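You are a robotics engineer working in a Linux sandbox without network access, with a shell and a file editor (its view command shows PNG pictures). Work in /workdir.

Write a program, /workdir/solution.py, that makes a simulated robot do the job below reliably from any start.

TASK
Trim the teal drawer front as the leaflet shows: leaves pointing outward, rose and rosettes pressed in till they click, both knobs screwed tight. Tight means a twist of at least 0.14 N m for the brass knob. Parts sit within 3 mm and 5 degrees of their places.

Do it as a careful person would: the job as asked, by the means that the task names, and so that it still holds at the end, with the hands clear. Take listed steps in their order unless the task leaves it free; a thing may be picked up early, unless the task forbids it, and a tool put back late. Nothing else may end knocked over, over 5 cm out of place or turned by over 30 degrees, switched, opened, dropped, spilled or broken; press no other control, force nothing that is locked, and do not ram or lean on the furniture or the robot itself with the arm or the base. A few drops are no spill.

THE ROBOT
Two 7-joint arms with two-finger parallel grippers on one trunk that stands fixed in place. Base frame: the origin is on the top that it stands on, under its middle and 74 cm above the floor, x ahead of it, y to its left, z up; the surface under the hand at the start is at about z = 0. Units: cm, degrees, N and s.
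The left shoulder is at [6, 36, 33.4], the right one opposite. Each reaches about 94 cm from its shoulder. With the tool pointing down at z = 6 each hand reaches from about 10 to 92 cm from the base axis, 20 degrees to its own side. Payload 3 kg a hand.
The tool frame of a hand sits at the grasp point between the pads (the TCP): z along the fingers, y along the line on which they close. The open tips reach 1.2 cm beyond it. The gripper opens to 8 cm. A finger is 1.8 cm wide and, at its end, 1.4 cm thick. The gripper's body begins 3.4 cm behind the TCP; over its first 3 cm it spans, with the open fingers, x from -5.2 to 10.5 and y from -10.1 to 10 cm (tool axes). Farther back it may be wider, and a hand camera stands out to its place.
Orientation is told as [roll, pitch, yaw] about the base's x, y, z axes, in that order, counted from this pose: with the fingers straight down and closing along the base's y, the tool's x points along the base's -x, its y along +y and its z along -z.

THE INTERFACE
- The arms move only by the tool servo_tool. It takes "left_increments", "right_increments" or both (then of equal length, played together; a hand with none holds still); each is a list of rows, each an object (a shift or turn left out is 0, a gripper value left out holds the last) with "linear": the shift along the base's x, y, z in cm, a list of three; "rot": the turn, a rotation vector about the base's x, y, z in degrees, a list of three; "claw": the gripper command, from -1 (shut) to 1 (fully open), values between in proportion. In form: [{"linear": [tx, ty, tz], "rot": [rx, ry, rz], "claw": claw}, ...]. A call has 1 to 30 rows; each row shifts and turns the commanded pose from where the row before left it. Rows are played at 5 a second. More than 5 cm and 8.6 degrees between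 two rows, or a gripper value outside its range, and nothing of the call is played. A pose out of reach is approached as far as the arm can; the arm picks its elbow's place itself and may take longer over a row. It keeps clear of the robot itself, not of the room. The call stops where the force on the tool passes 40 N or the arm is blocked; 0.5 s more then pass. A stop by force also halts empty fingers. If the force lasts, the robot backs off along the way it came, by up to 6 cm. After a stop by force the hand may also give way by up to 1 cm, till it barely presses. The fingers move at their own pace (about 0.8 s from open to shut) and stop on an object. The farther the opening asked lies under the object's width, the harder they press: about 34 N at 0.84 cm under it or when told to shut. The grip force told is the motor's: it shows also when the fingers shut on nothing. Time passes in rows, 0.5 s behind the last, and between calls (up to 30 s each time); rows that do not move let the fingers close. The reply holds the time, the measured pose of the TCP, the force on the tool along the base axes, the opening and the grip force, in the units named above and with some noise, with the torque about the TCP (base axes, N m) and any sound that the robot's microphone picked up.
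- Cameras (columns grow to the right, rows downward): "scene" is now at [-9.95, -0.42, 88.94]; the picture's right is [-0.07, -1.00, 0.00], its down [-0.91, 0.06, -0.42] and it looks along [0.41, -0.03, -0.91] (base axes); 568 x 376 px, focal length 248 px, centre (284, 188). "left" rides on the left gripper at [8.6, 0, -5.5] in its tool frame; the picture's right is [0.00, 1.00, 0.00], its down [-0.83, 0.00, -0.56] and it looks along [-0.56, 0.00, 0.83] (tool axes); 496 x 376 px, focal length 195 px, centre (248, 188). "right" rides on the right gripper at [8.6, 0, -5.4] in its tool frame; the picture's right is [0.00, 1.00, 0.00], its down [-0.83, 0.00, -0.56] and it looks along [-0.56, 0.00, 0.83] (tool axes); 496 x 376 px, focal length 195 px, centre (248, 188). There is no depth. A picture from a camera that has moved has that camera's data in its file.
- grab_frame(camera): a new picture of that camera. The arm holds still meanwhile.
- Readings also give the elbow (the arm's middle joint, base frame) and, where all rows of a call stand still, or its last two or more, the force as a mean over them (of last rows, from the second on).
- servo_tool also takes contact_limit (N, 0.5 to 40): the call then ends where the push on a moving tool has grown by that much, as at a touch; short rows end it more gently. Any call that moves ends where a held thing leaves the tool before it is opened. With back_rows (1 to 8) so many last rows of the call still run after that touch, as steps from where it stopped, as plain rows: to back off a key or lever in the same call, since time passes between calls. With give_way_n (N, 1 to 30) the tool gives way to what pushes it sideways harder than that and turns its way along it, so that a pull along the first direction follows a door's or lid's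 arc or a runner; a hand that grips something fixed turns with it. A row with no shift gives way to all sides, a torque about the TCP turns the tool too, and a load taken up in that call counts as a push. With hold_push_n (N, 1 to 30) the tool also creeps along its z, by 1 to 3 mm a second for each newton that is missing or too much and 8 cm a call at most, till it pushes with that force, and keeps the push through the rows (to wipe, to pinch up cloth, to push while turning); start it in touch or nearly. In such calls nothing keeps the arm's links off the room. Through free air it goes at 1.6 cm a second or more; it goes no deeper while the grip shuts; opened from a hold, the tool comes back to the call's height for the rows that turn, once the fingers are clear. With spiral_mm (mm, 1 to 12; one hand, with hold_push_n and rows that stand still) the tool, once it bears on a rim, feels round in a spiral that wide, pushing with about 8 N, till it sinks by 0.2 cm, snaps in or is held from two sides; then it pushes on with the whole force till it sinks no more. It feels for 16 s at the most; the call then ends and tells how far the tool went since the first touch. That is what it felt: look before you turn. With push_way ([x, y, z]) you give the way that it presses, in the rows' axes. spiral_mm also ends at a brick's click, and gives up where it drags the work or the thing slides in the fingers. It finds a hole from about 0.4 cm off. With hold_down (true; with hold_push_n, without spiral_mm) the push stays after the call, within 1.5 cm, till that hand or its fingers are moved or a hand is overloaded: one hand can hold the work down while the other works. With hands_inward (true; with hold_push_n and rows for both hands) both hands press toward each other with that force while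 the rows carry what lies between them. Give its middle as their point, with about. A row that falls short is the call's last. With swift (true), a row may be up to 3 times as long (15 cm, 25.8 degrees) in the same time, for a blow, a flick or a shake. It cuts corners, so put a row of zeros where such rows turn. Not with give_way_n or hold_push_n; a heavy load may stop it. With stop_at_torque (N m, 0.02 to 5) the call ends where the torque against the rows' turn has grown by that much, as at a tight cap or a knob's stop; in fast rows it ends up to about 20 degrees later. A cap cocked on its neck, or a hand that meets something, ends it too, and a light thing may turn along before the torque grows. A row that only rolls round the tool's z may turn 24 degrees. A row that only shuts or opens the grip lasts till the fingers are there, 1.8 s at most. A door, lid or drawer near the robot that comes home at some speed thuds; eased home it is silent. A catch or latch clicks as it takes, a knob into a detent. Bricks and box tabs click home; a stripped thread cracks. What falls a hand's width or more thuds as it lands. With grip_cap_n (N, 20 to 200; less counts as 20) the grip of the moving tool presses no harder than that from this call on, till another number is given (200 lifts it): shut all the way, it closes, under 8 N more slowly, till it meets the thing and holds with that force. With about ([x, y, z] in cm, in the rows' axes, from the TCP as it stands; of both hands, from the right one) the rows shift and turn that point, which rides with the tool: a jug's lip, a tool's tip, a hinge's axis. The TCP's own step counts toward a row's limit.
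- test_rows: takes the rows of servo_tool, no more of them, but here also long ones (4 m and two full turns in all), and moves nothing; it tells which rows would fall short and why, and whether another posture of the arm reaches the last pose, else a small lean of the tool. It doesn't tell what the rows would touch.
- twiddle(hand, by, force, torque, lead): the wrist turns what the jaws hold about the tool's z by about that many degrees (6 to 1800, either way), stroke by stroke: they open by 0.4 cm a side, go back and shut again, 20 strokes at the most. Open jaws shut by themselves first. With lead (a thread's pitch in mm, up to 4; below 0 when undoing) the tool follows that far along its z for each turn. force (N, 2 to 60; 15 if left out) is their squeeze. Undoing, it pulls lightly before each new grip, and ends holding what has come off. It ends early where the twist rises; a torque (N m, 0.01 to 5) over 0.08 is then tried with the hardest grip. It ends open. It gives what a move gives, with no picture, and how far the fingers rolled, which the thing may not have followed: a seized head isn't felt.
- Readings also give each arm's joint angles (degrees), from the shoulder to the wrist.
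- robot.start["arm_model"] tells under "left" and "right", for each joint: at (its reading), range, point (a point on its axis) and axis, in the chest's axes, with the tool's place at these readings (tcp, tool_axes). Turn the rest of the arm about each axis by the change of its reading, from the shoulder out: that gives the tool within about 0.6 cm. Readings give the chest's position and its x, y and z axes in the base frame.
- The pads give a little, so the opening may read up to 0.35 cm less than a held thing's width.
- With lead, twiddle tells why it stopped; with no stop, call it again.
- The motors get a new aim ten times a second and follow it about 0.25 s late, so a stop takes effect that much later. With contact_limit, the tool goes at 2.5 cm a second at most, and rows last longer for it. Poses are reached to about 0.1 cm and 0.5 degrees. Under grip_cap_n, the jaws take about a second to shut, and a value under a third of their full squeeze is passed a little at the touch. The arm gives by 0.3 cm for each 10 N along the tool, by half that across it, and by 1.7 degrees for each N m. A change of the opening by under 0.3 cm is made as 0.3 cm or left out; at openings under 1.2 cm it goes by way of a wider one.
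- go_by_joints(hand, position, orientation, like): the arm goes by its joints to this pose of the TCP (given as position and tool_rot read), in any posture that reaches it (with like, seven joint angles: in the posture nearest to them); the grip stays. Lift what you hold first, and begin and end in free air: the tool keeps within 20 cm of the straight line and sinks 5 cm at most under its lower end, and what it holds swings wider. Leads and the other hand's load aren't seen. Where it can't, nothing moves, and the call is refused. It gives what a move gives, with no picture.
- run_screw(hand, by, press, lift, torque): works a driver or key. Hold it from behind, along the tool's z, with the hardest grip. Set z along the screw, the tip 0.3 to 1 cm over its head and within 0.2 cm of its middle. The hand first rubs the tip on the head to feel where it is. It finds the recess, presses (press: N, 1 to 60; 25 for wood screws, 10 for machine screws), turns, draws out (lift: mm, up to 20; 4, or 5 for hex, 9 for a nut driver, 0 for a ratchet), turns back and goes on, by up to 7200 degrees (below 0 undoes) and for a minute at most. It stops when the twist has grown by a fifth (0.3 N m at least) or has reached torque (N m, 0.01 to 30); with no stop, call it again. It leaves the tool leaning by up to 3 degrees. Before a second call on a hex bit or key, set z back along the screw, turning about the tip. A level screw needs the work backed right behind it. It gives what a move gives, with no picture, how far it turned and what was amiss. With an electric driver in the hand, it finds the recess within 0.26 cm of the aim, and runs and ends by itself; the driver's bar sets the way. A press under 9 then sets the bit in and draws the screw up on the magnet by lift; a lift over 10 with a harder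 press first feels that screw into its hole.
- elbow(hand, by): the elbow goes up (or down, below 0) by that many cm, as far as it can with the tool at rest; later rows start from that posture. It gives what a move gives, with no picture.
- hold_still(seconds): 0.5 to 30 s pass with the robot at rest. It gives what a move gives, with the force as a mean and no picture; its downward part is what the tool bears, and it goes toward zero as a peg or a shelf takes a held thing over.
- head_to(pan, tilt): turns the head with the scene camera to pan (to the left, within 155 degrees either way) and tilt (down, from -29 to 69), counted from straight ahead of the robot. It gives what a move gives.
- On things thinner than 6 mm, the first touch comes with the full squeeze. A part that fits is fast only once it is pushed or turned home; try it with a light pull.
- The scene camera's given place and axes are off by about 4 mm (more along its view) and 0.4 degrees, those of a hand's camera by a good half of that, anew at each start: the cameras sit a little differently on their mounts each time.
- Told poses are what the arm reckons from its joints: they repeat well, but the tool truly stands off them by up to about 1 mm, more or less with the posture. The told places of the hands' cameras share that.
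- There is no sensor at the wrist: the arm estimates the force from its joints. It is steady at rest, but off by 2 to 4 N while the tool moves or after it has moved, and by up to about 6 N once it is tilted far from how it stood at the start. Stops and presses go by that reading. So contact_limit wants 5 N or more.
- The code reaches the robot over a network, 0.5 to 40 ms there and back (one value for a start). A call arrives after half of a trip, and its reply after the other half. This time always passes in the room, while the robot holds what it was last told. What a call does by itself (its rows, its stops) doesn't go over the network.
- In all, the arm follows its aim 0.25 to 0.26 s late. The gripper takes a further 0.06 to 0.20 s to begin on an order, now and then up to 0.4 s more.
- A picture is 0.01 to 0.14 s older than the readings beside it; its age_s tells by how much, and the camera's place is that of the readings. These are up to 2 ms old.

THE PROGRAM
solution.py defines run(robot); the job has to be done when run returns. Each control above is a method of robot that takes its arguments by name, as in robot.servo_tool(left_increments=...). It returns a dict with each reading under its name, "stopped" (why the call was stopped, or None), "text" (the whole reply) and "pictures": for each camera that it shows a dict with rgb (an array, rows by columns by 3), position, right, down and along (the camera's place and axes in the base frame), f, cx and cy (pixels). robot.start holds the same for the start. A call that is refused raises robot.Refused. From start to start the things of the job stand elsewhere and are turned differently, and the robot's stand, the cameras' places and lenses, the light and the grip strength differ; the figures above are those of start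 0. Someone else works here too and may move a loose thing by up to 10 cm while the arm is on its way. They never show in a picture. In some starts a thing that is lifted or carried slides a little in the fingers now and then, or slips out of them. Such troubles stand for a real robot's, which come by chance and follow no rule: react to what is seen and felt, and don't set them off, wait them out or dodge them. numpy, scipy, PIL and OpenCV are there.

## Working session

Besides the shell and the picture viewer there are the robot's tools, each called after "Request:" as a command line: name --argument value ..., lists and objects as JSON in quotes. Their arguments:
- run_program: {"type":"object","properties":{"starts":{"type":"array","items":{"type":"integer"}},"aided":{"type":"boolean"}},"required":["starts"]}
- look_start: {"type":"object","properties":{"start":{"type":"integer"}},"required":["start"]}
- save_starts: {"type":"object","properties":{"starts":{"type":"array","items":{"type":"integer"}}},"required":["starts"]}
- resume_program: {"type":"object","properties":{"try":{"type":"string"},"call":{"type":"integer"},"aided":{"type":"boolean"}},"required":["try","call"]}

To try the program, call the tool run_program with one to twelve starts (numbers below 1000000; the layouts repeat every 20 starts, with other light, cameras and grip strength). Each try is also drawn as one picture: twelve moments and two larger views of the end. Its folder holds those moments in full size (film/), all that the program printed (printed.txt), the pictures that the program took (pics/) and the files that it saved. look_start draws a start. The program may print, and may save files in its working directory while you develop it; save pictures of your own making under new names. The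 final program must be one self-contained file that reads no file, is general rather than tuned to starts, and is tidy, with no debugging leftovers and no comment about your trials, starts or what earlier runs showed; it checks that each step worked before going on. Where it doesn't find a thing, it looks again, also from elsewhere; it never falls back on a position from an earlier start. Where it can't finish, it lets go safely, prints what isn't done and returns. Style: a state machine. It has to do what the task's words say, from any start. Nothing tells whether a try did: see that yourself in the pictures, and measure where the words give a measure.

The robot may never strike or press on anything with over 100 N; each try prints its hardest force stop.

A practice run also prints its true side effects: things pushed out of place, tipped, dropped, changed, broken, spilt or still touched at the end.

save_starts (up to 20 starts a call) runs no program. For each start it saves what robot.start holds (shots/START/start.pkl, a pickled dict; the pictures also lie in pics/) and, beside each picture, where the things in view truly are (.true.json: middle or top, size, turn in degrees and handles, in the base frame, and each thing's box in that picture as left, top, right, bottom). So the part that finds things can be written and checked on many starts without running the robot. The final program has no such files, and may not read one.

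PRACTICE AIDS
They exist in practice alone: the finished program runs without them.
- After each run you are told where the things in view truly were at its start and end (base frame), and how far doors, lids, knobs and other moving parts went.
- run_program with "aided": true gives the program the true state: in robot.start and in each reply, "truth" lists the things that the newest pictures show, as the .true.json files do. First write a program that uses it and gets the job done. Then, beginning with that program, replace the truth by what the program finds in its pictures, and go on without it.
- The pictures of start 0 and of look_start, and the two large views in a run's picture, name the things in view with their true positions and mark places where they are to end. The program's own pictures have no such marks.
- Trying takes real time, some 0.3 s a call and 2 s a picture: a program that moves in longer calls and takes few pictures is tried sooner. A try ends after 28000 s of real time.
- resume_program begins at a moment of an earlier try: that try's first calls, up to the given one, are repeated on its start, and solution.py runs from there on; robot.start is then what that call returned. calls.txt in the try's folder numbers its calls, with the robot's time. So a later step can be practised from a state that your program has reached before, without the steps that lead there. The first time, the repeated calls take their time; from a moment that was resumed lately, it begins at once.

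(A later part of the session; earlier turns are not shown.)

View /workdir/v/a.png

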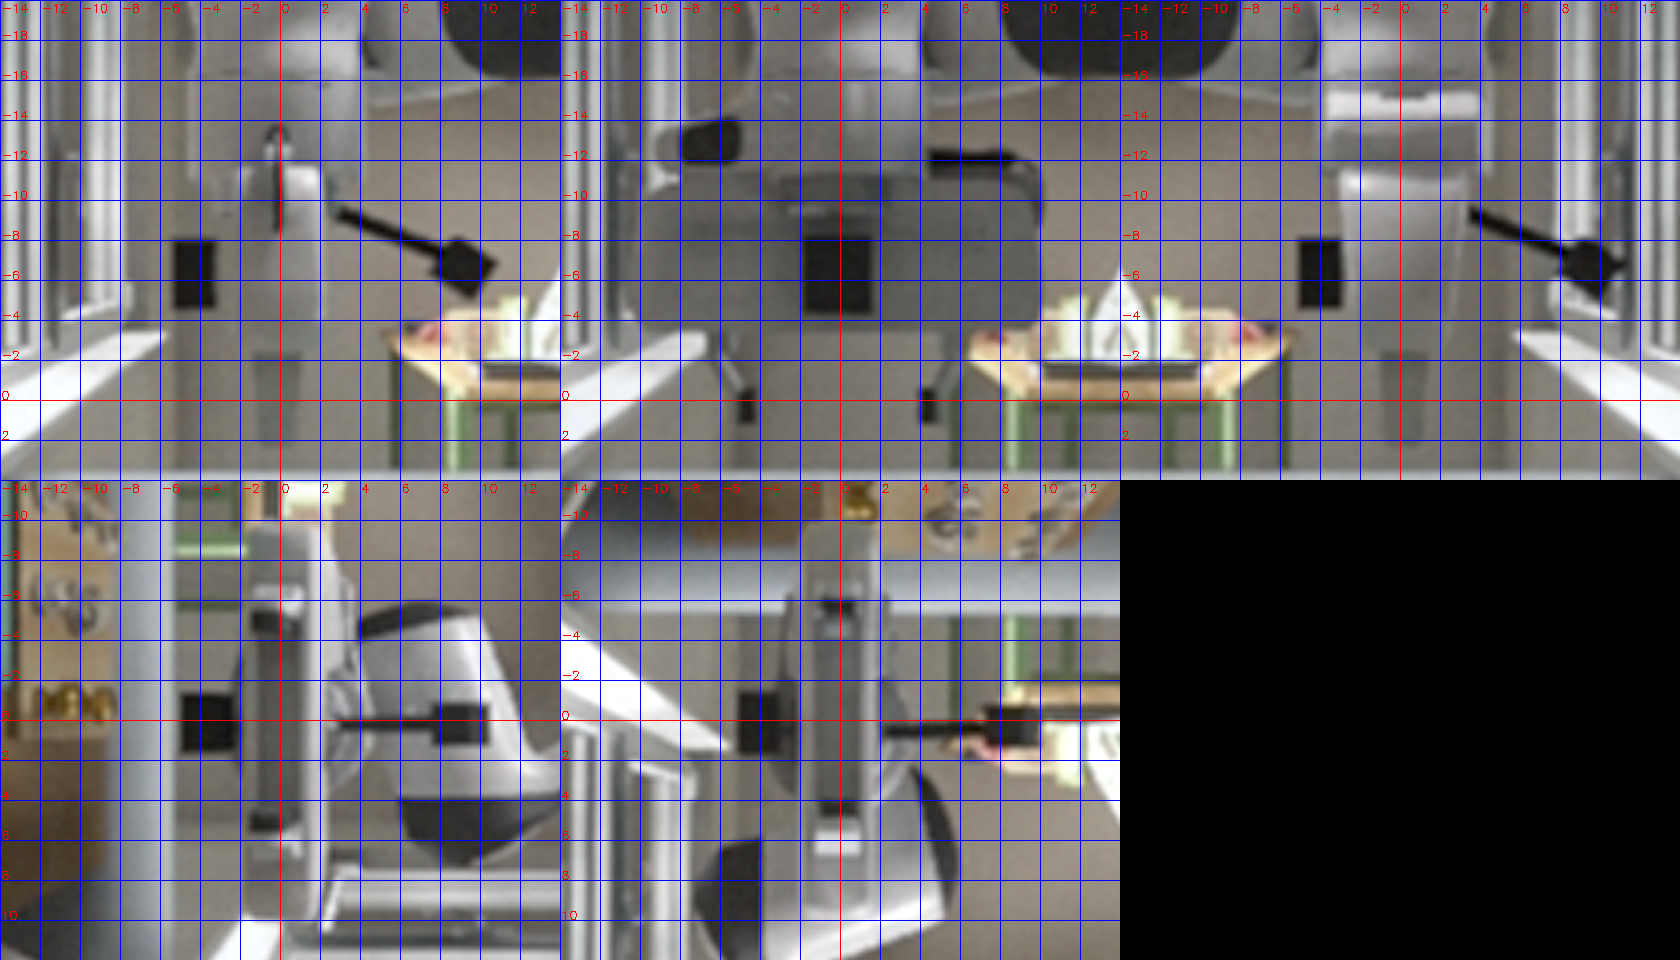

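View /workdir/v/b.png

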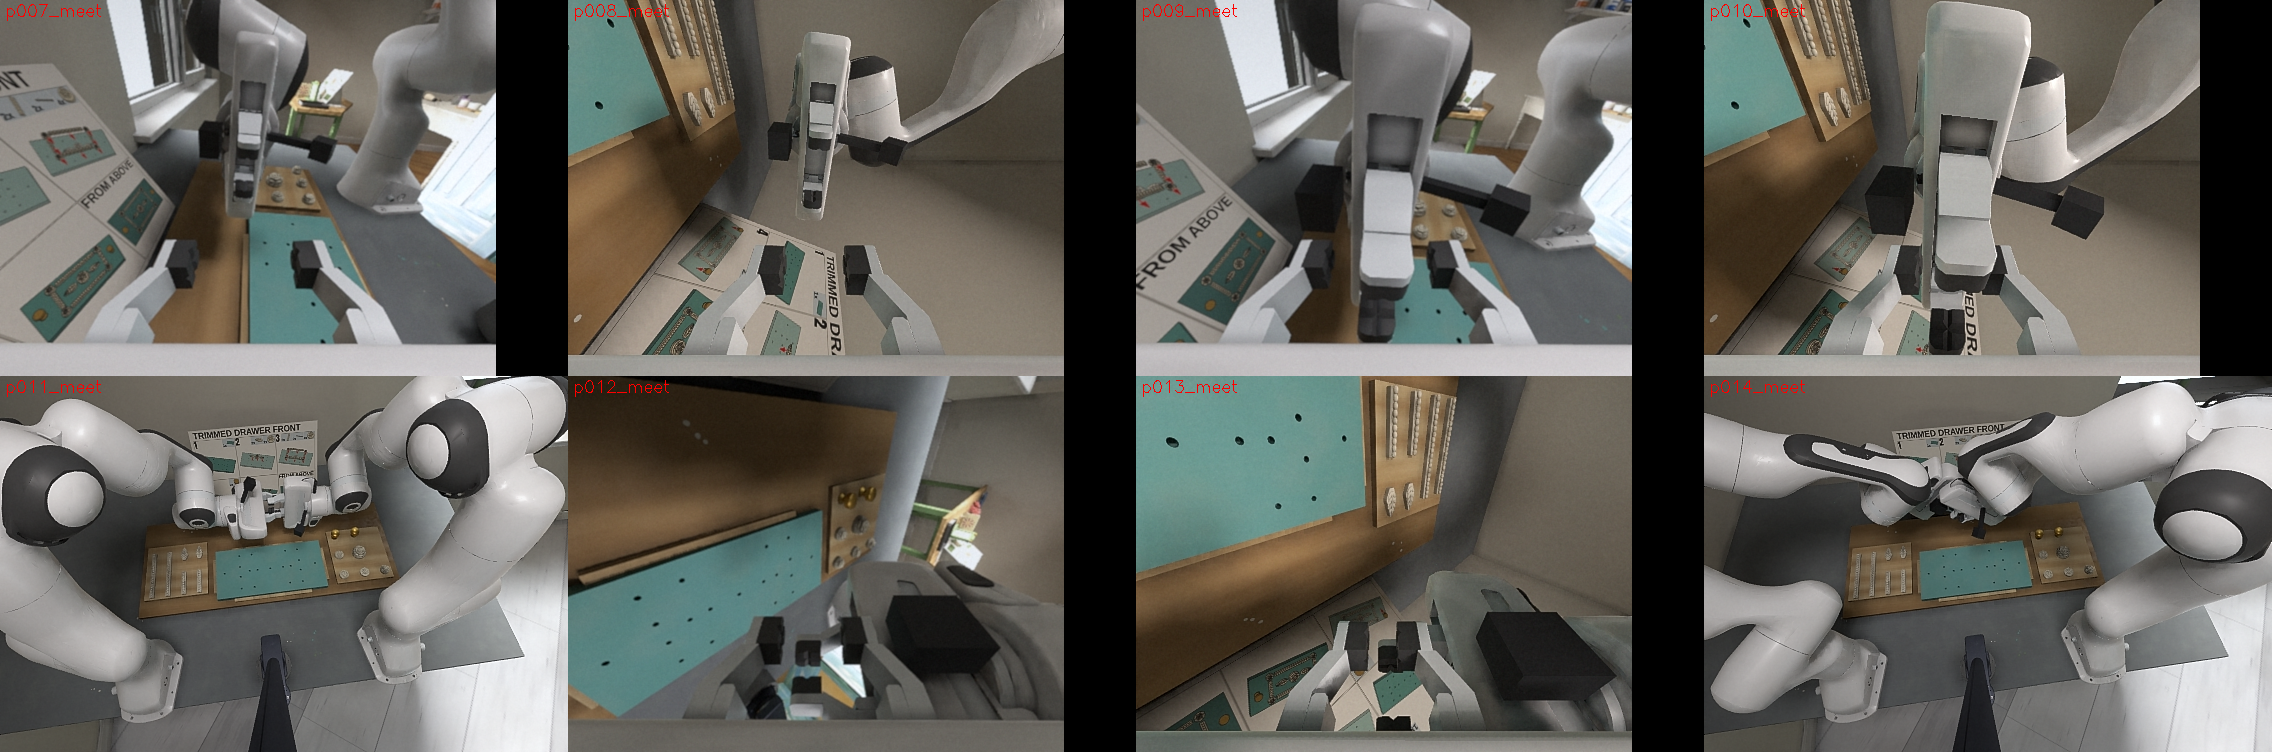

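```bash
cd /workdir; awk '/^PLAN short9/,/^PLAN short10/' runs/014_start22/log.txt | grep -v "picture" | cut -c1-200
```

```text
PLAN short9 4.4 lean 14 [29.13 20.87  2.73] [-1.9    0.     1.504] 0
269  372.2 servo l 37.03 -2.32 9.61 | 0.2 0.0 -89.8 F -1.2 2.2 0.9 g 2.71 0.0   
270  376.1 go_by l 31.01 20.85 9.82 | 0.0 -14.1 -0.1 F -2.2 0.3 1.5 g 2.71 0.0 [66, 5, -12, 160, 122, -12, -70]  
HOVER [-0.11  0.14  0.  ] 179.8 0.89
272  377.6 servo l 30.93 20.98 5.63 | 0.0 -13.9 -0.1 F -1.6 -0.1 2.1 g 2.71 0.0   
273  378.9 servo l 30.98 21.04 4.21 | 0.0 -13.9 -0.2 F -1.8 -0.8 -0.2 g 2.71 0.1  {'contact_limit': 10} 
274  379.7 servo l 30.86 21.04 4.23 | 0.0 -13.9 -0.2 F -1.5 -0.5 -0.5 g 2.71 0.1   
275  380.4 servo l 30.86 21.04 4.23 | 0.0 -13.9 -0.2 F -1.5 -0.4 -0.6 g 2.71 0.1   
276  381.1 servo l 30.96 20.98 4.21 | 0.0 -13.9 -0.2 F -1.3 -0.3 -0.7 g 2.71 0.1   
277  382.2 servo l 30.93 20.97 4.19 | -0.1 -14.4 -0.1 F -1.7 0.1 -0.6 g 1.3 39.0   
278  383.7 servo l 30.92 20.96 5.45 | -0.1 -14.4 -0.1 F -1.6 1.2 -0.4 g 1.3 38.5   
279  385.4 servo l 30.94 20.96 9.84 | 0.1 -14.2 -0.4 F -1.3 0.4 0.4 g 1.3 38.4   
280  386.5 servo l 30.94 23.12 9.72 | -0.1 -14.4 -0.2 F -1.0 0.7 -0.1 g 1.3 38.8   
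HELD by outline [2.221 0.037 0.937] holes [[3.598, 0.054, 0.583]]
282  389.2 go_by l 35.26 -2.83 10.79 | 2.1 -19.0 -93.8 F -0.4 0.2 -0.1 g 1.3 38.5 [82, 15, -23, 143, 66, 16, -97]  
283  391.0 go_by l 28.96 -14.58 9.77 | 0.1 -13.8 179.9 F -1.5 1.6 -0.3 g 1.3 39.2 [64, 25, -1, 121, 19, 42, -132]  
AIM front (array([30.913, -2.445,  3.34 ]), -0.01) held [2.221 0.    0.937] seen [-0.418  0.004  0.   ] -0.0 0.49 ('TRUTH', [30.3, -14.6, 8.6], 180.0, 1, [7.4, 9.7])
285  392.3 servo l 29.0 -12.47 9.82 | 0.1 -14.3 180.0 F -0.2 -1.6 -0.5 g 1.3 38.7   
286  393.6 servo l 28.97 -12.36 5.86 | 0.0 -13.8 180.0 F -0.8 0.1 0.9 g 1.3 38.6   
287  394.3 servo l 29.03 -12.47 5.83 | 0.0 -13.8 180.0 F -0.3 -0.8 0.6 g 1.3 39.5   
288  395.4 servo l 29.02 -12.44 5.74 | 0.0 -13.9 180.0 F -0.9 -0.3 0.9 g 1.3 38.8  {'contact_limit': 6} stopped in row 3 (left hand): TOUCH
INSERT [0.04 0.   0.95]
289  405.6 servo l 29.54 -12.35 4.8 | 0.1 -14.1 -179.8 F -0.5 1.0 1.5 g 1.3 38.6  {'hold_push_n': 10, 'spiral_mm': 4, 'push_way': [0, 0, -1]} the left tool went since the first touch: [0.51, 0.12, -0.
SPIRAL [0.56 0.09 0.01]
290  406.5 servo l 29.54 -12.34 4.79 | 0.1 -14.1 -179.8 F -0.6 1.0 0.3 g 2.4 0.1   
291  408.1 servo l 29.55 -12.36 9.81 | 0.1 -14.0 -179.8 F -0.3 0.7 -0.3 g 2.4 0.1   
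CHECK [-0.03  0.02  0.  ] -0.1 0.93 ('TRUTH', [30.9, -12.4, 3.6], 180.0, 0, [2.5, 4.7])
PLAN short10 4.6 lean 14 [29.25 25.95  2.73] [-1.9    0.     1.504] 0
```

```bash
cd /workdir && ls -la . src dev && wc -l src/* && cat src/a_head.py src/a2_parts.py
```

```text
.:
total 92
drwxr-xr-x 10 agent agent  4096 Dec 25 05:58 .
drwxr-xr-x 22 root  root   4096 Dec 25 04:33 ..
drwxr-xr-x  2 agent agent  4096 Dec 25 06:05 dev
drwxr-xr-x  2 agent agent  4096 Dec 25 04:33 pics
drwxr-xr-x 39 agent agent  4096 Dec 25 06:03 runs
drwxr-xr-x 22 agent agent  4096 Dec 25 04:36 shots
-rw-r--r--  1 agent agent 49465 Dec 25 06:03 solution.py
drwxr-xr-x  2 agent agent  4096 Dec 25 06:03 src
drwxr-xr-x  2 agent agent  4096 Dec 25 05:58 src_v1
drwxr-xr-x  3 agent agent  4096 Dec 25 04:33 start0
drwxr-xr-x  2 agent agent  4096 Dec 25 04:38 v

dev:
total 124
drwxr-xr-x  2 agent agent 4096 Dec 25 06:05 .
drwxr-xr-x 10 agent agent 4096 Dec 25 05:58 ..
-rw-r--r--  1 agent agent 1863 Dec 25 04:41 base.py
-rw-r--r--  1 agent agent  666 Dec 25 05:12 colors.py
-rw-r--r--  1 agent agent  395 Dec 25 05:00 consts.py
-rw-r--r--  1 agent agent 1975 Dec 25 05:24 dbg.py
-rw-r--r--  1 agent agent 1418 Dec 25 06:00 dry.py
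-rw-r--r--  1 agent agent 3642 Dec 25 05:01 exp.py
-rw-r--r--  1 agent agent 2077 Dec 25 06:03 exp2.py
-rw-r--r--  1 agent agent 1036 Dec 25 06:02 g1.py
-rw-r--r--  1 agent agent 1275 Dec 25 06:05 g2.py
-rw-r--r--  1 agent agent 1325 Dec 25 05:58 k1.py
-rw-r--r--  1 agent agent 1171 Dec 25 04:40 kin.py
-rw-r--r--  1 agent agent 2990 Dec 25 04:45 kin2.py
-rw-r--r--  1 agent agent 5401 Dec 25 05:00 kin3.py
-rw-r--r--  1 agent agent 1105 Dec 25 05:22 lib.py
-rw-r--r--  1 agent agent  256 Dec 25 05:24 mk.sh
-rw-r--r--  1 agent agent  219 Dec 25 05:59 mkx.sh
-rw-r--r--  1 agent agent  268 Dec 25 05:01 pr.sh
-rw-r--r--  1 agent agent  809 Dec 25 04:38 show.py
-rw-r--r--  1 agent agent 1397 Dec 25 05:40 stats.py
-rw-r--r--  1 agent agent 1410 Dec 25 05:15 survey.py
-rw-r--r--  1 agent agent  759 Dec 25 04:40 t1.py
-rw-r--r--  1 agent agent  945 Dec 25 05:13 t2.py
-rw-r--r--  1 agent agent 1225 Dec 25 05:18 t3.py
-rw-r--r--  1 agent agent 1555 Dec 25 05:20 t4.py
-rw-r--r--  1 agent agent 1077 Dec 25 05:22 t5.py
-rw-r--r--  1 agent agent  636 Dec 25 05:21 t6.py
-rw-r--r--  1 agent agent  344 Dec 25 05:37 t7.py
-rw-r--r--  1 agent agent 1218 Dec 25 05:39 t8.py

src:
total 64
drwxr-xr-x  2 agent agent  4096 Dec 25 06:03 .
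drwxr-xr-x 10 agent agent  4096 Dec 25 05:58 ..
-rw-r--r--  1 agent agent  4401 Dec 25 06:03 a2_parts.py
-rw-r--r--  1 agent agent  2522 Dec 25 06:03 a_head.py
-rw-r--r--  1 agent agent  6779 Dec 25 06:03 b_kin.py
-rw-r--r--  1 agent agent  5726 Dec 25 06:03 c2_parts.py
-rw-r--r--  1 agent agent  7107 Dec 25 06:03 c_vision.py
-rw-r--r--  1 agent agent  7519 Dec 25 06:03 d_arm.py
-rw-r--r--  1 agent agent 11359 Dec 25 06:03 e_job.py
   99 src/a2_parts.py
   86 src/a_head.py
  125 src/b_kin.py
  104 src/c2_parts.py
  150 src/c_vision.py
  162 src/d_arm.py
  259 src/e_job.py
  985 total
"""Trims the teal drawer front with a rose, two leaves, four rosettes, four mouldings and two knobs.

Lengths are in cm, angles in degrees, forces in N; places are in the robot's base frame unless noted.
"""

from dataclasses import dataclass

import cv2
import numpy as np
from scipy.optimize import least_squares
from scipy.spatial.transform import Rotation as Rot

HANDS = ('left', 'right')
UP = np.array([0.0, 0.0, 1.0])
TOOL_DOWN = np.diag([-1.0, 1.0, -1.0])
FINGERTIP = 1.2
HAND_CORNERS = np.array([[0, 0, FINGERTIP], [10.5, 2.5, -3.4], [10.5, -2.5, -3.4], [10.5, 0, -8], [-5.2, 0, -5],
                         [2.5, 10, -3.4], [-2.5, 10, -3.4], [2.5, -10, -3.4], [-2.5, -10, -3.4],
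                         [0, 10, -9], [0, -10, -9]])
MAST = (np.zeros(3), np.array([-8.0, 0, 90]), 5)

FRONT_SIZE = np.array([17.4, 36.0])
FRONT_HEIGHT = 3.3
TRAY_DEPTH = 0.6
HOLES = np.array([(0, 0)] + [(x, s * y) for s in (1, -1) for x, y in (
    (0, 4.3), (0, 6.9), (1.8, 10), (-1.8, 10), (6, 5.8), (-6, 5.8), (6, 10), (-6, 10), (0, 15.2))])


class Trouble(Exception):
    """A step did not work out."""


def spin(yaw):
    return Rot.from_euler('z', yaw, degrees=True).as_matrix()


def tool_frame(yaw, lean=0.0):
    """Fingers down and turned by yaw; a positive lean tips the hand toward its camera's side."""
    return Rot.from_euler('ZY', [yaw, -lean], degrees=True).as_matrix() @ TOOL_DOWN


def wrap(angle, period=360.0):
    return (angle + period / 2) % period - period / 2


def floats(values):
    return [float(v) for v in values]


@dataclass
class Pose:
    """A place and a turn."""
    p: np.ndarray
    R: np.ndarray

    @staticmethod
    def upright(p, yaw):
        return Pose(np.array(p, float), spin(yaw))

    @property
    def yaw(self):
        return float(np.degrees(np.arctan2(self.R[1, 0], self.R[0, 0])))

    def __call__(self, points):
        return self.p + np.asarray(points, float) @ self.R.T

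    def __matmul__(self, other):
        return Pose(self(other.p), self.R @ other.R)

    def inverse(self):
        return Pose(-self.p @ self.R, self.R.T)

    def shifted(self, by):
        return Pose(self.p + by, self.R)

    def raised(self, by):
        return self.shifted(by * UP)

    def turn_to(self, other):
        return Rot.from_matrix(other.R @ self.R.T).as_rotvec(degrees=True)

    def toward(self, other, share):
        turn = Rot.from_rotvec(share * self.turn_to(other), degrees=True)
        return Pose(self.p + share * (other.p - self.p), turn.as_matrix() @ self.R)


# ---------------------------------------------------------------- the parts and their places

def lathe(*rings):
    """Points of a round body, from (radius, height) pairs."""
    angles = np.radians(np.arange(0, 360, 10))
    return np.array([(r * np.cos(a), r * np.sin(a), z) for r, z in rings for a in angles])


def mirrored(*points):
    return np.array([(x, side * y, z) for x, y, z in points for side in (1, -1)])


def moulding(length):
    half = length / 2
    return mirrored(*[(end * (half - inset), y, z) for end in (1, -1)
                      for inset, y, z in ((0, 0.7, 0), (0, 0.7, 0.8), (0.3, 0.3, 1.2), (0.5, 0.1, 1.35))])


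@dataclass(eq=False)
class Kind:
    """A sort of part. Its frame lies in its foot, midway between its pins, with x along it."""
    name: str
    pieces: tuple
    pins: tuple
    grips: tuple
    grip_height: float
    fixing: str
    pin_length: float = 0.8

    def __post_init__(self):
        self.body = np.vstack(self.pieces)
        self.length, self.width, self.height = np.ptp(self.body, axis=0)
        self.round = len(self.pins) == 1
        self.pin_roots = np.outer(self.pins, [1.0, 0, 0])


LEAF_RIM = ((2.2, 0.12), (1.0, 0.6), (-0.4, 1.1), (-0.9, 1.15), (-2.7, 0.5))
LEAF = Kind('leaf', (mirrored(*[(x, y, z) for x, y in LEAF_RIM for z in (0, 0.75)], (1, 0.4, 1.05), (-1.4, 0.6, 1.1)),),
            (-1.3, 1.3), (-0.7,), 1.35, 'set')
LONG = Kind('long moulding', (moulding(16),), (-5.8, 5.8), (0,), 1.35, 'set')
SHORT = Kind('short moulding', (moulding(8),), (-1.8, 1.8), (1.9, -1.9), 1.35, 'set')
ROSE = Kind('rose', (lathe((2.3, 0), (2.3, 0.8), (2.05, 1.7), (1.2, 2.45)),), (0,), (0,), 1.4, 'click')
ROSETTE = Kind('rosette', (lathe((1.5, 0), (1.5, 0.8), (1.25, 1.4), (0.7, 1.8)),), (0,), (0,), 1.4, 'click')
KNOB = Kind('knob', (lathe((1.1, 0), (1.1, 0.15), (0.4, 0.8)), lathe((1.5, 1.9), (1.5, 2.9), (0.9, 3.2))),
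            (0,), (0,), 2.6, 'screw', 0.9)
CAST_KINDS = (LEAF, LONG, SHORT, ROSE, ROSETTE)


# The leaflet's steps in their order: kind, place on the front (x across it, y along it) and turn.
LEAFLET = ((ROSE, 0, 0, 0), (LEAF, 0, -5.6, -90), (LEAF, 0, 5.6, 90),
           (ROSETTE, -6, 10, 0), (ROSETTE, -6, -10, 0), (ROSETTE, 6, 10, 0), (ROSETTE, 6, -10, 0),
           (LONG, -6, 0, 90), (LONG, 6, 0, 90), (SHORT, 0, -10, 0), (SHORT, 0, 10, 0),
           (KNOB, 0, 15.2, 0), (KNOB, 0, -15.2, 0))


@dataclass(eq=False)
class Part:
    kind: Kind
    pose: Pose

    def distance(self, points):
        """How far points lie outside the part's footprint, seen from above."""
        reach = (self.kind.length - self.kind.width) / 2
        middle = (self.kind.body[:, 0].max() + self.kind.body[:, 0].min()) / 2
        ends = self.pose([(middle - reach, 0, 0), (middle + reach, 0, 0)])[:, :2]
        return segment_distance(np.atleast_2d(points)[:, :2], *ends) - self.kind.width / 2


def box_gaps(points, boxes):
    """Signed distance of each point from each box (lower corner, upper corner)."""
    beyond = np.maximum(boxes[:, 0] - points[..., None, :], points[..., None, :] - boxes[:, 1])
    return np.linalg.norm(np.maximum(beyond, 0), axis=-1) + np.minimum(beyond.max(-1), 0)


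class Bench:
    """The drawer front, and what stands round it in its frame: table, board, trays, rails and leaflet."""

    BLOCKS = np.array([[(x0, y0, -99), (x1, y1, top)] for x0, x1, y0, y1, top in (
        (-99, 99, -99, 99, -FRONT_HEIGHT), (-11, 24, -43, 43, -1.8), (-9.7, 9.7, -12.5, 12.5, -0.7),
        (-6, 6, -19.2, 19.2, -0.7), (-6, 13.5, 21, 41.2, -TRAY_DEPTH), (-8, 12.2, -40.7, -21.5, -TRAY_DEPTH),
        (-8.7, 8.7, -18, 18, 0))])
    LEAFLET_FRAME = Pose(np.array([25, 0, -FRONT_HEIGHT]), Rot.from_euler('y', 27, degrees=True).as_matrix())
    LEAFLET_BOX = np.array([[(0, -24, 0), (15, 24, 30)]])

    def __init__(self, front):
        self.front = front

    def gap(self, points):
        """How far points are from all this."""
        local = self.front.inverse()(points)
        leaflet = box_gaps(self.LEAFLET_FRAME.inverse()(local), self.LEAFLET_BOX)[..., 0]
        return np.minimum(box_gaps(local, self.BLOCKS).min(-1), leaflet)

    def level(self, points):
        """Height of the surface under points."""
        under = box_gaps(self.front.inverse()(points)[..., :2], self.BLOCKS[..., :2]) < 0
        return self.front.p[2] + np.where(under, self.BLOCKS[:, 1, 2], -FRONT_HEIGHT).max(-1)
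```

```bash
cd /workdir && cat src/b_kin.py src/d_arm.py
```

```text
# ---------------------------------------------------------------- the arm's model

def segment_distance(points, a, b):
    t = np.clip((points - a) @ (b - a) / max((b - a) @ (b - a), 1e-9), 0, 1)
    return np.linalg.norm(points - a - t[:, None] * (b - a), axis=1)


class Chain:
    """Kinematics of one arm, for choosing postures and joint paths."""

    JOINT_MARGINS = np.array([12, 10, 12, 4, 5, 4, 10.0])
    SEEDS = ((20, 0, 125, 0, 35), (15, -45, 155, -145, -20), (15, 45, 155, 145, -20), (20, 0, 130, 0, 105),
             (20, 0, 130, 80, 80), (20, 0, 130, -80, 80), (30, 0, 110, 145, 45), (30, 0, 110, -145, 45))

    def __init__(self, model, chest, bench=None):
        self.at = np.array(model['at'], float)
        self.low, self.high = np.array(model['range'], float).T
        self.points = np.array(model['point']) + chest
        axes = np.array(model['axis'], float)
        self.axes = axes / np.linalg.norm(axes, axis=1)[:, None]
        self.cross = np.array([np.cross(np.eye(3), a) for a in self.axes])
        self.cross_squared = self.cross @ self.cross
        self.tool = Pose(np.array(model['tcp']) + chest, Rot.from_matrix(np.array(model['tool_axes']).T).as_matrix())
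        self.shoulder = self.points[0]
        self.obstacles, self.bench = [MAST], bench

    def forward(self, q):
        """The tool's pose, and a point on each joint's axis with that axis."""
        angles = np.radians(q - self.at)[:, None, None]
        turns = np.eye(3) + np.sin(angles) * self.cross + (1 - np.cos(angles)) * self.cross_squared
        R, t = np.eye(3), np.zeros(3)
        points, axes = np.empty((7, 3)), np.empty((7, 3))
        for i in range(7):
            points[i], axes[i] = R @ self.points[i] + t, R @ self.axes[i]
            R = R @ turns[i]
            t = points[i] - R @ self.points[i]
        return Pose(t, R) @ self.tool, points, axes

    def jacobian(self, q):
        tool, joints, axes = self.forward(q)
        return tool, np.vstack([np.cross(axes, tool.p - joints).T, 20 * axes.T])

    def limbs(self, q):
        """Capsules (two ends and a radius) round column, shoulder, upper arm, elbow, forearm and wrist."""
        tool, joints, axes = self.forward(q)
        shoulder, upper, elbow, wrist = joints[[0, 2, 3, 4]]
        return [(shoulder * [1, 1, 0], shoulder, 7), (shoulder - 6.5 * axes[1], shoulder + 6.5 * axes[1], 6.5),
                (shoulder, upper, 6), (elbow - 6 * axes[3], elbow + 6 * axes[3], 6.5), (elbow, wrist, 7),
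                (tool(-24 * UP), tool(-12 * UP), 5.5)]

    def clearance(self, q):
        """Least gap from hand and forearm to the arm's own root and the obstacles, and from its wrist to the bench."""
        tool, joints, axes = self.forward(q)
        elbow, wrist = joints[[3, 4]]
        forearm = (elbow - wrist) / np.linalg.norm(elbow - wrist)
        balls = np.vstack([tool(HAND_CORNERS), tool(np.outer([-8, -16, -24], UP)),
                           wrist - 8.5 * axes[5] + np.outer([0, 7, 14], forearm), wrist + 6 * axes[5], elbow])
        radii = np.r_[np.full(len(HAND_CORNERS), 1.0), np.full(3, 5.5), np.full(4, 4.5), 10]
        gaps = [(segment_distance(balls, a, b) - radius - radii)[:-1] for a, b, radius in self.limbs(q)[:3]]
        gaps += [segment_distance(balls, a, b) - radius - radii for a, b, radius in self.obstacles]
        if self.bench:
            gaps.append(self.bench.gap(balls[-7:]) - radii[-7:] - 1.5)
        return min(gap.min() for gap in gaps)

    def strain(self, q):
        """Cost of a posture: near its joints' ends, a singularity or an obstacle, or with the elbow swung out."""
        ends = (np.exp((self.low - q) / self.JOINT_MARGINS) + np.exp((q - self.high) / self.JOINT_MARGINS)).sum()
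        swung = 1e-5 * q[2] ** 2 + (q[1] * np.sin(np.radians(q[2])) / 45) ** 2
        stiffness = np.linalg.svd(self.jacobian(q)[1], compute_uv=False)[-1]
        return 3 * ends + swung + (3 / (stiffness + 0.3)) ** 2 + np.exp(min(5, (1 - self.clearance(q)) / 1.5))

    def solve(self, goal, seed, easing=0):
        """Joint angles near seed for a tool pose, eased along the self-motion; None if out of reach."""
        q = np.clip(seed, self.low + 1, self.high - 1)
        stride = 6.0
        for _ in range(40 + 3 * easing):
            tool, jacobian = self.jacobian(q)
            error = np.r_[goal.p - tool.p, 20 * np.radians(tool.turn_to(goal))]
            size = np.linalg.norm(error)
            damped = jacobian @ jacobian.T + (0.01 + 0.3 * size) * np.eye(6)
            step = np.degrees(jacobian.T @ np.linalg.solve(damped, error))
            step /= max(1, np.abs(step).max() / 15)
            if size < 0.3 and easing and stride > 1:
                easing -= 1
                free = np.linalg.svd(jacobian)[2][6] * stride
                best = min((0, 1, -1), key=lambda way: self.strain(q + step + way * free))
                step += best * free
                stride *= 1 if best else 0.5
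            elif size < 0.01:
                return q
            q = np.clip(q + step, self.low + 0.5, self.high - 0.5)
        return None

    def follow(self, q, *goals):
        """The postures of straight moves from posture q through the goals; none if the arm falls short."""
        path = [q]
        for goal in goals:
            start = self.forward(path[-1])[0]
            count = int(max(np.linalg.norm(goal.p - start.p) / 2.5, np.linalg.norm(start.turn_to(goal)) / 10)) + 1
            for step in range(1, count + 1):
                path.append(self.solve(start.toward(goal, step / count), path[-1]))
                if path[-1] is None or np.abs(path[-1] - path[-2]).max() > 25:
                    return []
        return path

    def effort(self, path):
        return max(map(self.strain, path), default=np.inf)

    def stations(self, hover, work):
        """(strain, posture) at hover, best first, for an arm that is to go straight on to work."""
        offset = work(-20 * UP) - self.shoulder
        bearing = np.degrees(np.arctan2(offset[1], offset[0])) * self.axes[0][2]
        seeds = [np.array([bearing - twist, lean, twist, *rest, 0.0]) for lean, twist, *rest in self.SEEDS]
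        found = []
        for seed in sorted(seeds, key=lambda q: -self.forward(q)[0].R[:, 2] @ work.R[:, 2])[:3]:
            tool, _, axes = self.forward(seed)
            middle = (self.low[6] + self.high[6]) / 2
            seed[6] = middle + wrap(tool.turn_to(work) @ axes[6] - middle)
            q = self.solve(hover.toward(work, 0.5), seed, easing=25)
            if q is not None and not (abs(q[4]) > 90 and q[1] < 0):
                path = self.follow(q, work, hover)
                found += [(self.effort(path), path[-1])] if path else []
        return sorted(found, key=lambda station: station[0])


# ---------------------------------------------------------------- moving

WORST_STRAIN = 12


class Link:
    """The robot, with its newest readings."""

    def __init__(self, robot):
        self.robot = robot
        self.reading = robot.start

    def call(self, control, **arguments):
        reply = getattr(self.robot, control)(**arguments)
        if 'left_position' in reply:
            self.reading = reply
        return reply

    def picture(self, camera):
        return self.call('grab_frame', camera=camera)['pictures'][camera]


class Arm:
    """One arm with its gripper and hand camera."""

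    LIFTS = ((0, 0), (0, -8), (-8, -8), (0, -16), (-8, -16), (-8, -28))

    def __init__(self, link, side):
        self.link, self.side = link, side
        self.sign = 1 if side == 'left' else -1
        start = link.robot.start
        self.chain = Chain(start['arm_model'][side], np.array(start['chest position']))
        self.tool_from_camera = camera_pose(start['pictures'][side]).inverse() @ self.pose
        self.rest = Pose(np.array([34.0, 42 * self.sign, 52]), TOOL_DOWN)
        self.rest_posture = self.chain.stations(self.rest, self.rest)[0][1]
        self.mount = np.zeros(6)
        self.load = np.empty((0, 3))

    def read(self, name):
        return np.array(self.link.reading[f'{self.side}_{name}'], float)

    @property
    def pose(self):
        turn = Rot.from_euler('xyz', self.read('tool_rot'), degrees=True)
        return Pose(self.read('position'), turn.as_matrix() @ TOOL_DOWN)

    @property
    def posture(self):
        return self.read('joint angles')

    def near(self, goal, distance, angle):
        return np.linalg.norm(goal.p - self.pose.p) < distance and np.linalg.norm(self.pose.turn_to(goal)) < angle

    def look(self):
        return View(self.link.picture(self.side), self.mount)

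    def order(self, control, may_stop=False, **arguments):
        """Makes a call that moves the arm, and returns its reply."""
        reply = self.link.call(control, **arguments)
        if len(self.load) and self.read('finger_gap') < 0.5:
            raise Trouble(f'the part slipped out of the {self.side} hand')
        if reply['stopped'] and not may_stop:
            raise Trouble(f"the {self.side} arm was stopped: {reply['stopped']}")
        return reply

    def servo(self, rows, **options):
        for first in range(0, len(rows), 30):
            reply = self.order('servo_tool', **{f'{self.side}_increments': rows[first:first + 30]}, **options)
            if reply['stopped']:
                break
        return reply

    def move(self, goal, stride=1.0, share=1.0, **options):
        """Straight toward goal, by stride cm a row."""
        shift, turn = share * (goal.p - self.pose.p), share * self.pose.turn_to(goal)
        count = int(max(np.linalg.norm(shift) / stride, np.linalg.norm(turn) / 6)) + 1
        return self.servo([{'linear': floats(shift / count), 'rot': floats(turn / count)}] * count, **options)

    def settle(self, goal, stride=1.0):
        """Straight to goal through free air, and then corrected for what the arm leaves over."""
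        self.move(goal, stride)
        for _ in range(2):
            if not self.near(goal, 0.07, 0.45):
                self.move(goal, share=0.5)
        if not self.near(goal, 0.4, 2):
            raise Trouble(f'the {self.side} arm falls short of {np.round(goal.p)}')

    def touch(self, goal, stride=0.1, force=6):
        """Slowly toward goal; tells whether something stopped the tool."""
        return bool(self.move(goal, stride, contact_limit=force, may_stop=True)['stopped'])

    def press(self, force, rows=3, **options):
        return self.servo([{}] * rows, hold_push_n=force, push_way=[0, 0, -1], may_stop=True, **options)['text']

    def jaws(self, opening):
        """Sets the gripper's opening, and returns the one that it reaches."""
        if opening:
            self.load = self.load[:0]
        self.servo([{'claw': float(np.clip(opening / 4 - 1, -1, 1))}], may_stop=True)
        return float(self.read('finger_gap'))

    def hazard(self, way):
        """By how much a joint path comes nearer than its ends to the things on the bench or to the robot itself."""
        path = np.vstack([np.linspace(a, b, int(np.abs(b - a).max() / 8) + 2) for a, b in zip(way, way[1:])])
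        corners = np.array([self.chain.forward(q)[0](np.vstack([HAND_CORNERS, self.load])) for q in path])
        margins = (corners[..., 2].min(1) - self.chain.bench.front.p[2] - 4.2,
                   self.chain.bench.gap(corners).min(1) - 3,
                   np.array([self.chain.clearance(q) for q in path]) - 2)
        return sum(max(0, min(0, m[0], m[-1]) - 0.3 - m.min()) for m in margins)

    def routes(self, stations):
        """Joint paths to the given postures, straight or arched upward, the best first."""
        here, found = self.posture, []
        for strain, there in stations:
            for rank, (shoulder, elbow) in enumerate(self.LIFTS):
                lift, lead = np.array([0, shoulder, 0, elbow, 0, 0, 0]), 0.15 * (there - here)
                way = [here, here + lift + lead, there + lift - lead, there] if rank else [here, there]
                cost = strain + 5 * self.hazard(way) + np.abs(there - here).max() / 200 + 0.1 * rank
                found.append((cost, way))
        return [way for _, way in sorted(found, key=lambda route: route[0])]

    def hop(self, there, goal=None):
        """By the joints to a posture, in halves where the tool would swing wide or the move is refused."""
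        here = self.posture
        halfway, span = (here + there) / 2, np.abs(there - here).max()
        goal = goal or self.chain.forward(there)[0]
        if np.linalg.norm(self.chain.forward(halfway)[0].p - (self.pose.p + goal.p) / 2) < 8:
            angles = Rot.from_matrix(goal.R @ TOOL_DOWN).as_euler('xyz', degrees=True)
            try:
                self.order('go_by_joints', hand=self.side, position=floats(goal.p), orientation=floats(angles),
                           like=floats(there))
                return True
            except self.link.robot.Refused:
                if span < 8:
                    return False
        return self.hop(halfway) and np.abs(self.posture - halfway).max() < 0.45 * span and self.hop(there, goal)

    def travel(self, hover, work):
        """Through free air above the things to hover, in a posture that leads straight on to work.

        A load goes by the straight, low way where the arm can.
        """
        stations = [station for station in self.chain.stations(hover, work) if station[0] < WORST_STRAIN]
        if not stations:
            raise Trouble(f'the {self.side} arm does not reach {np.round(work.p)}')
        path = self.chain.follow(self.posture, hover) if len(self.load) else []
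        if path and not self.hazard(path):
            if self.chain.effort(path + self.chain.follow(path[-1], work) ) < stations[0][0] + 3:
                self.move(hover, 2.5, may_stop=True)
                if self.near(hover, 0.5, 3) and self.chain.follow(self.posture, work):
                    return
        for choice in range(3):
            way = self.routes(stations)[choice]
            if all(self.hop(q) for q in way[1:-1]) and self.hop(way[-1], hover):
                return
        raise Trouble(f'the {self.side} arm finds no way to {np.round(hover.p)}')

    def park(self):
        if not self.near(self.rest, 3, 10):
            self.travel(self.rest, self.rest)
```

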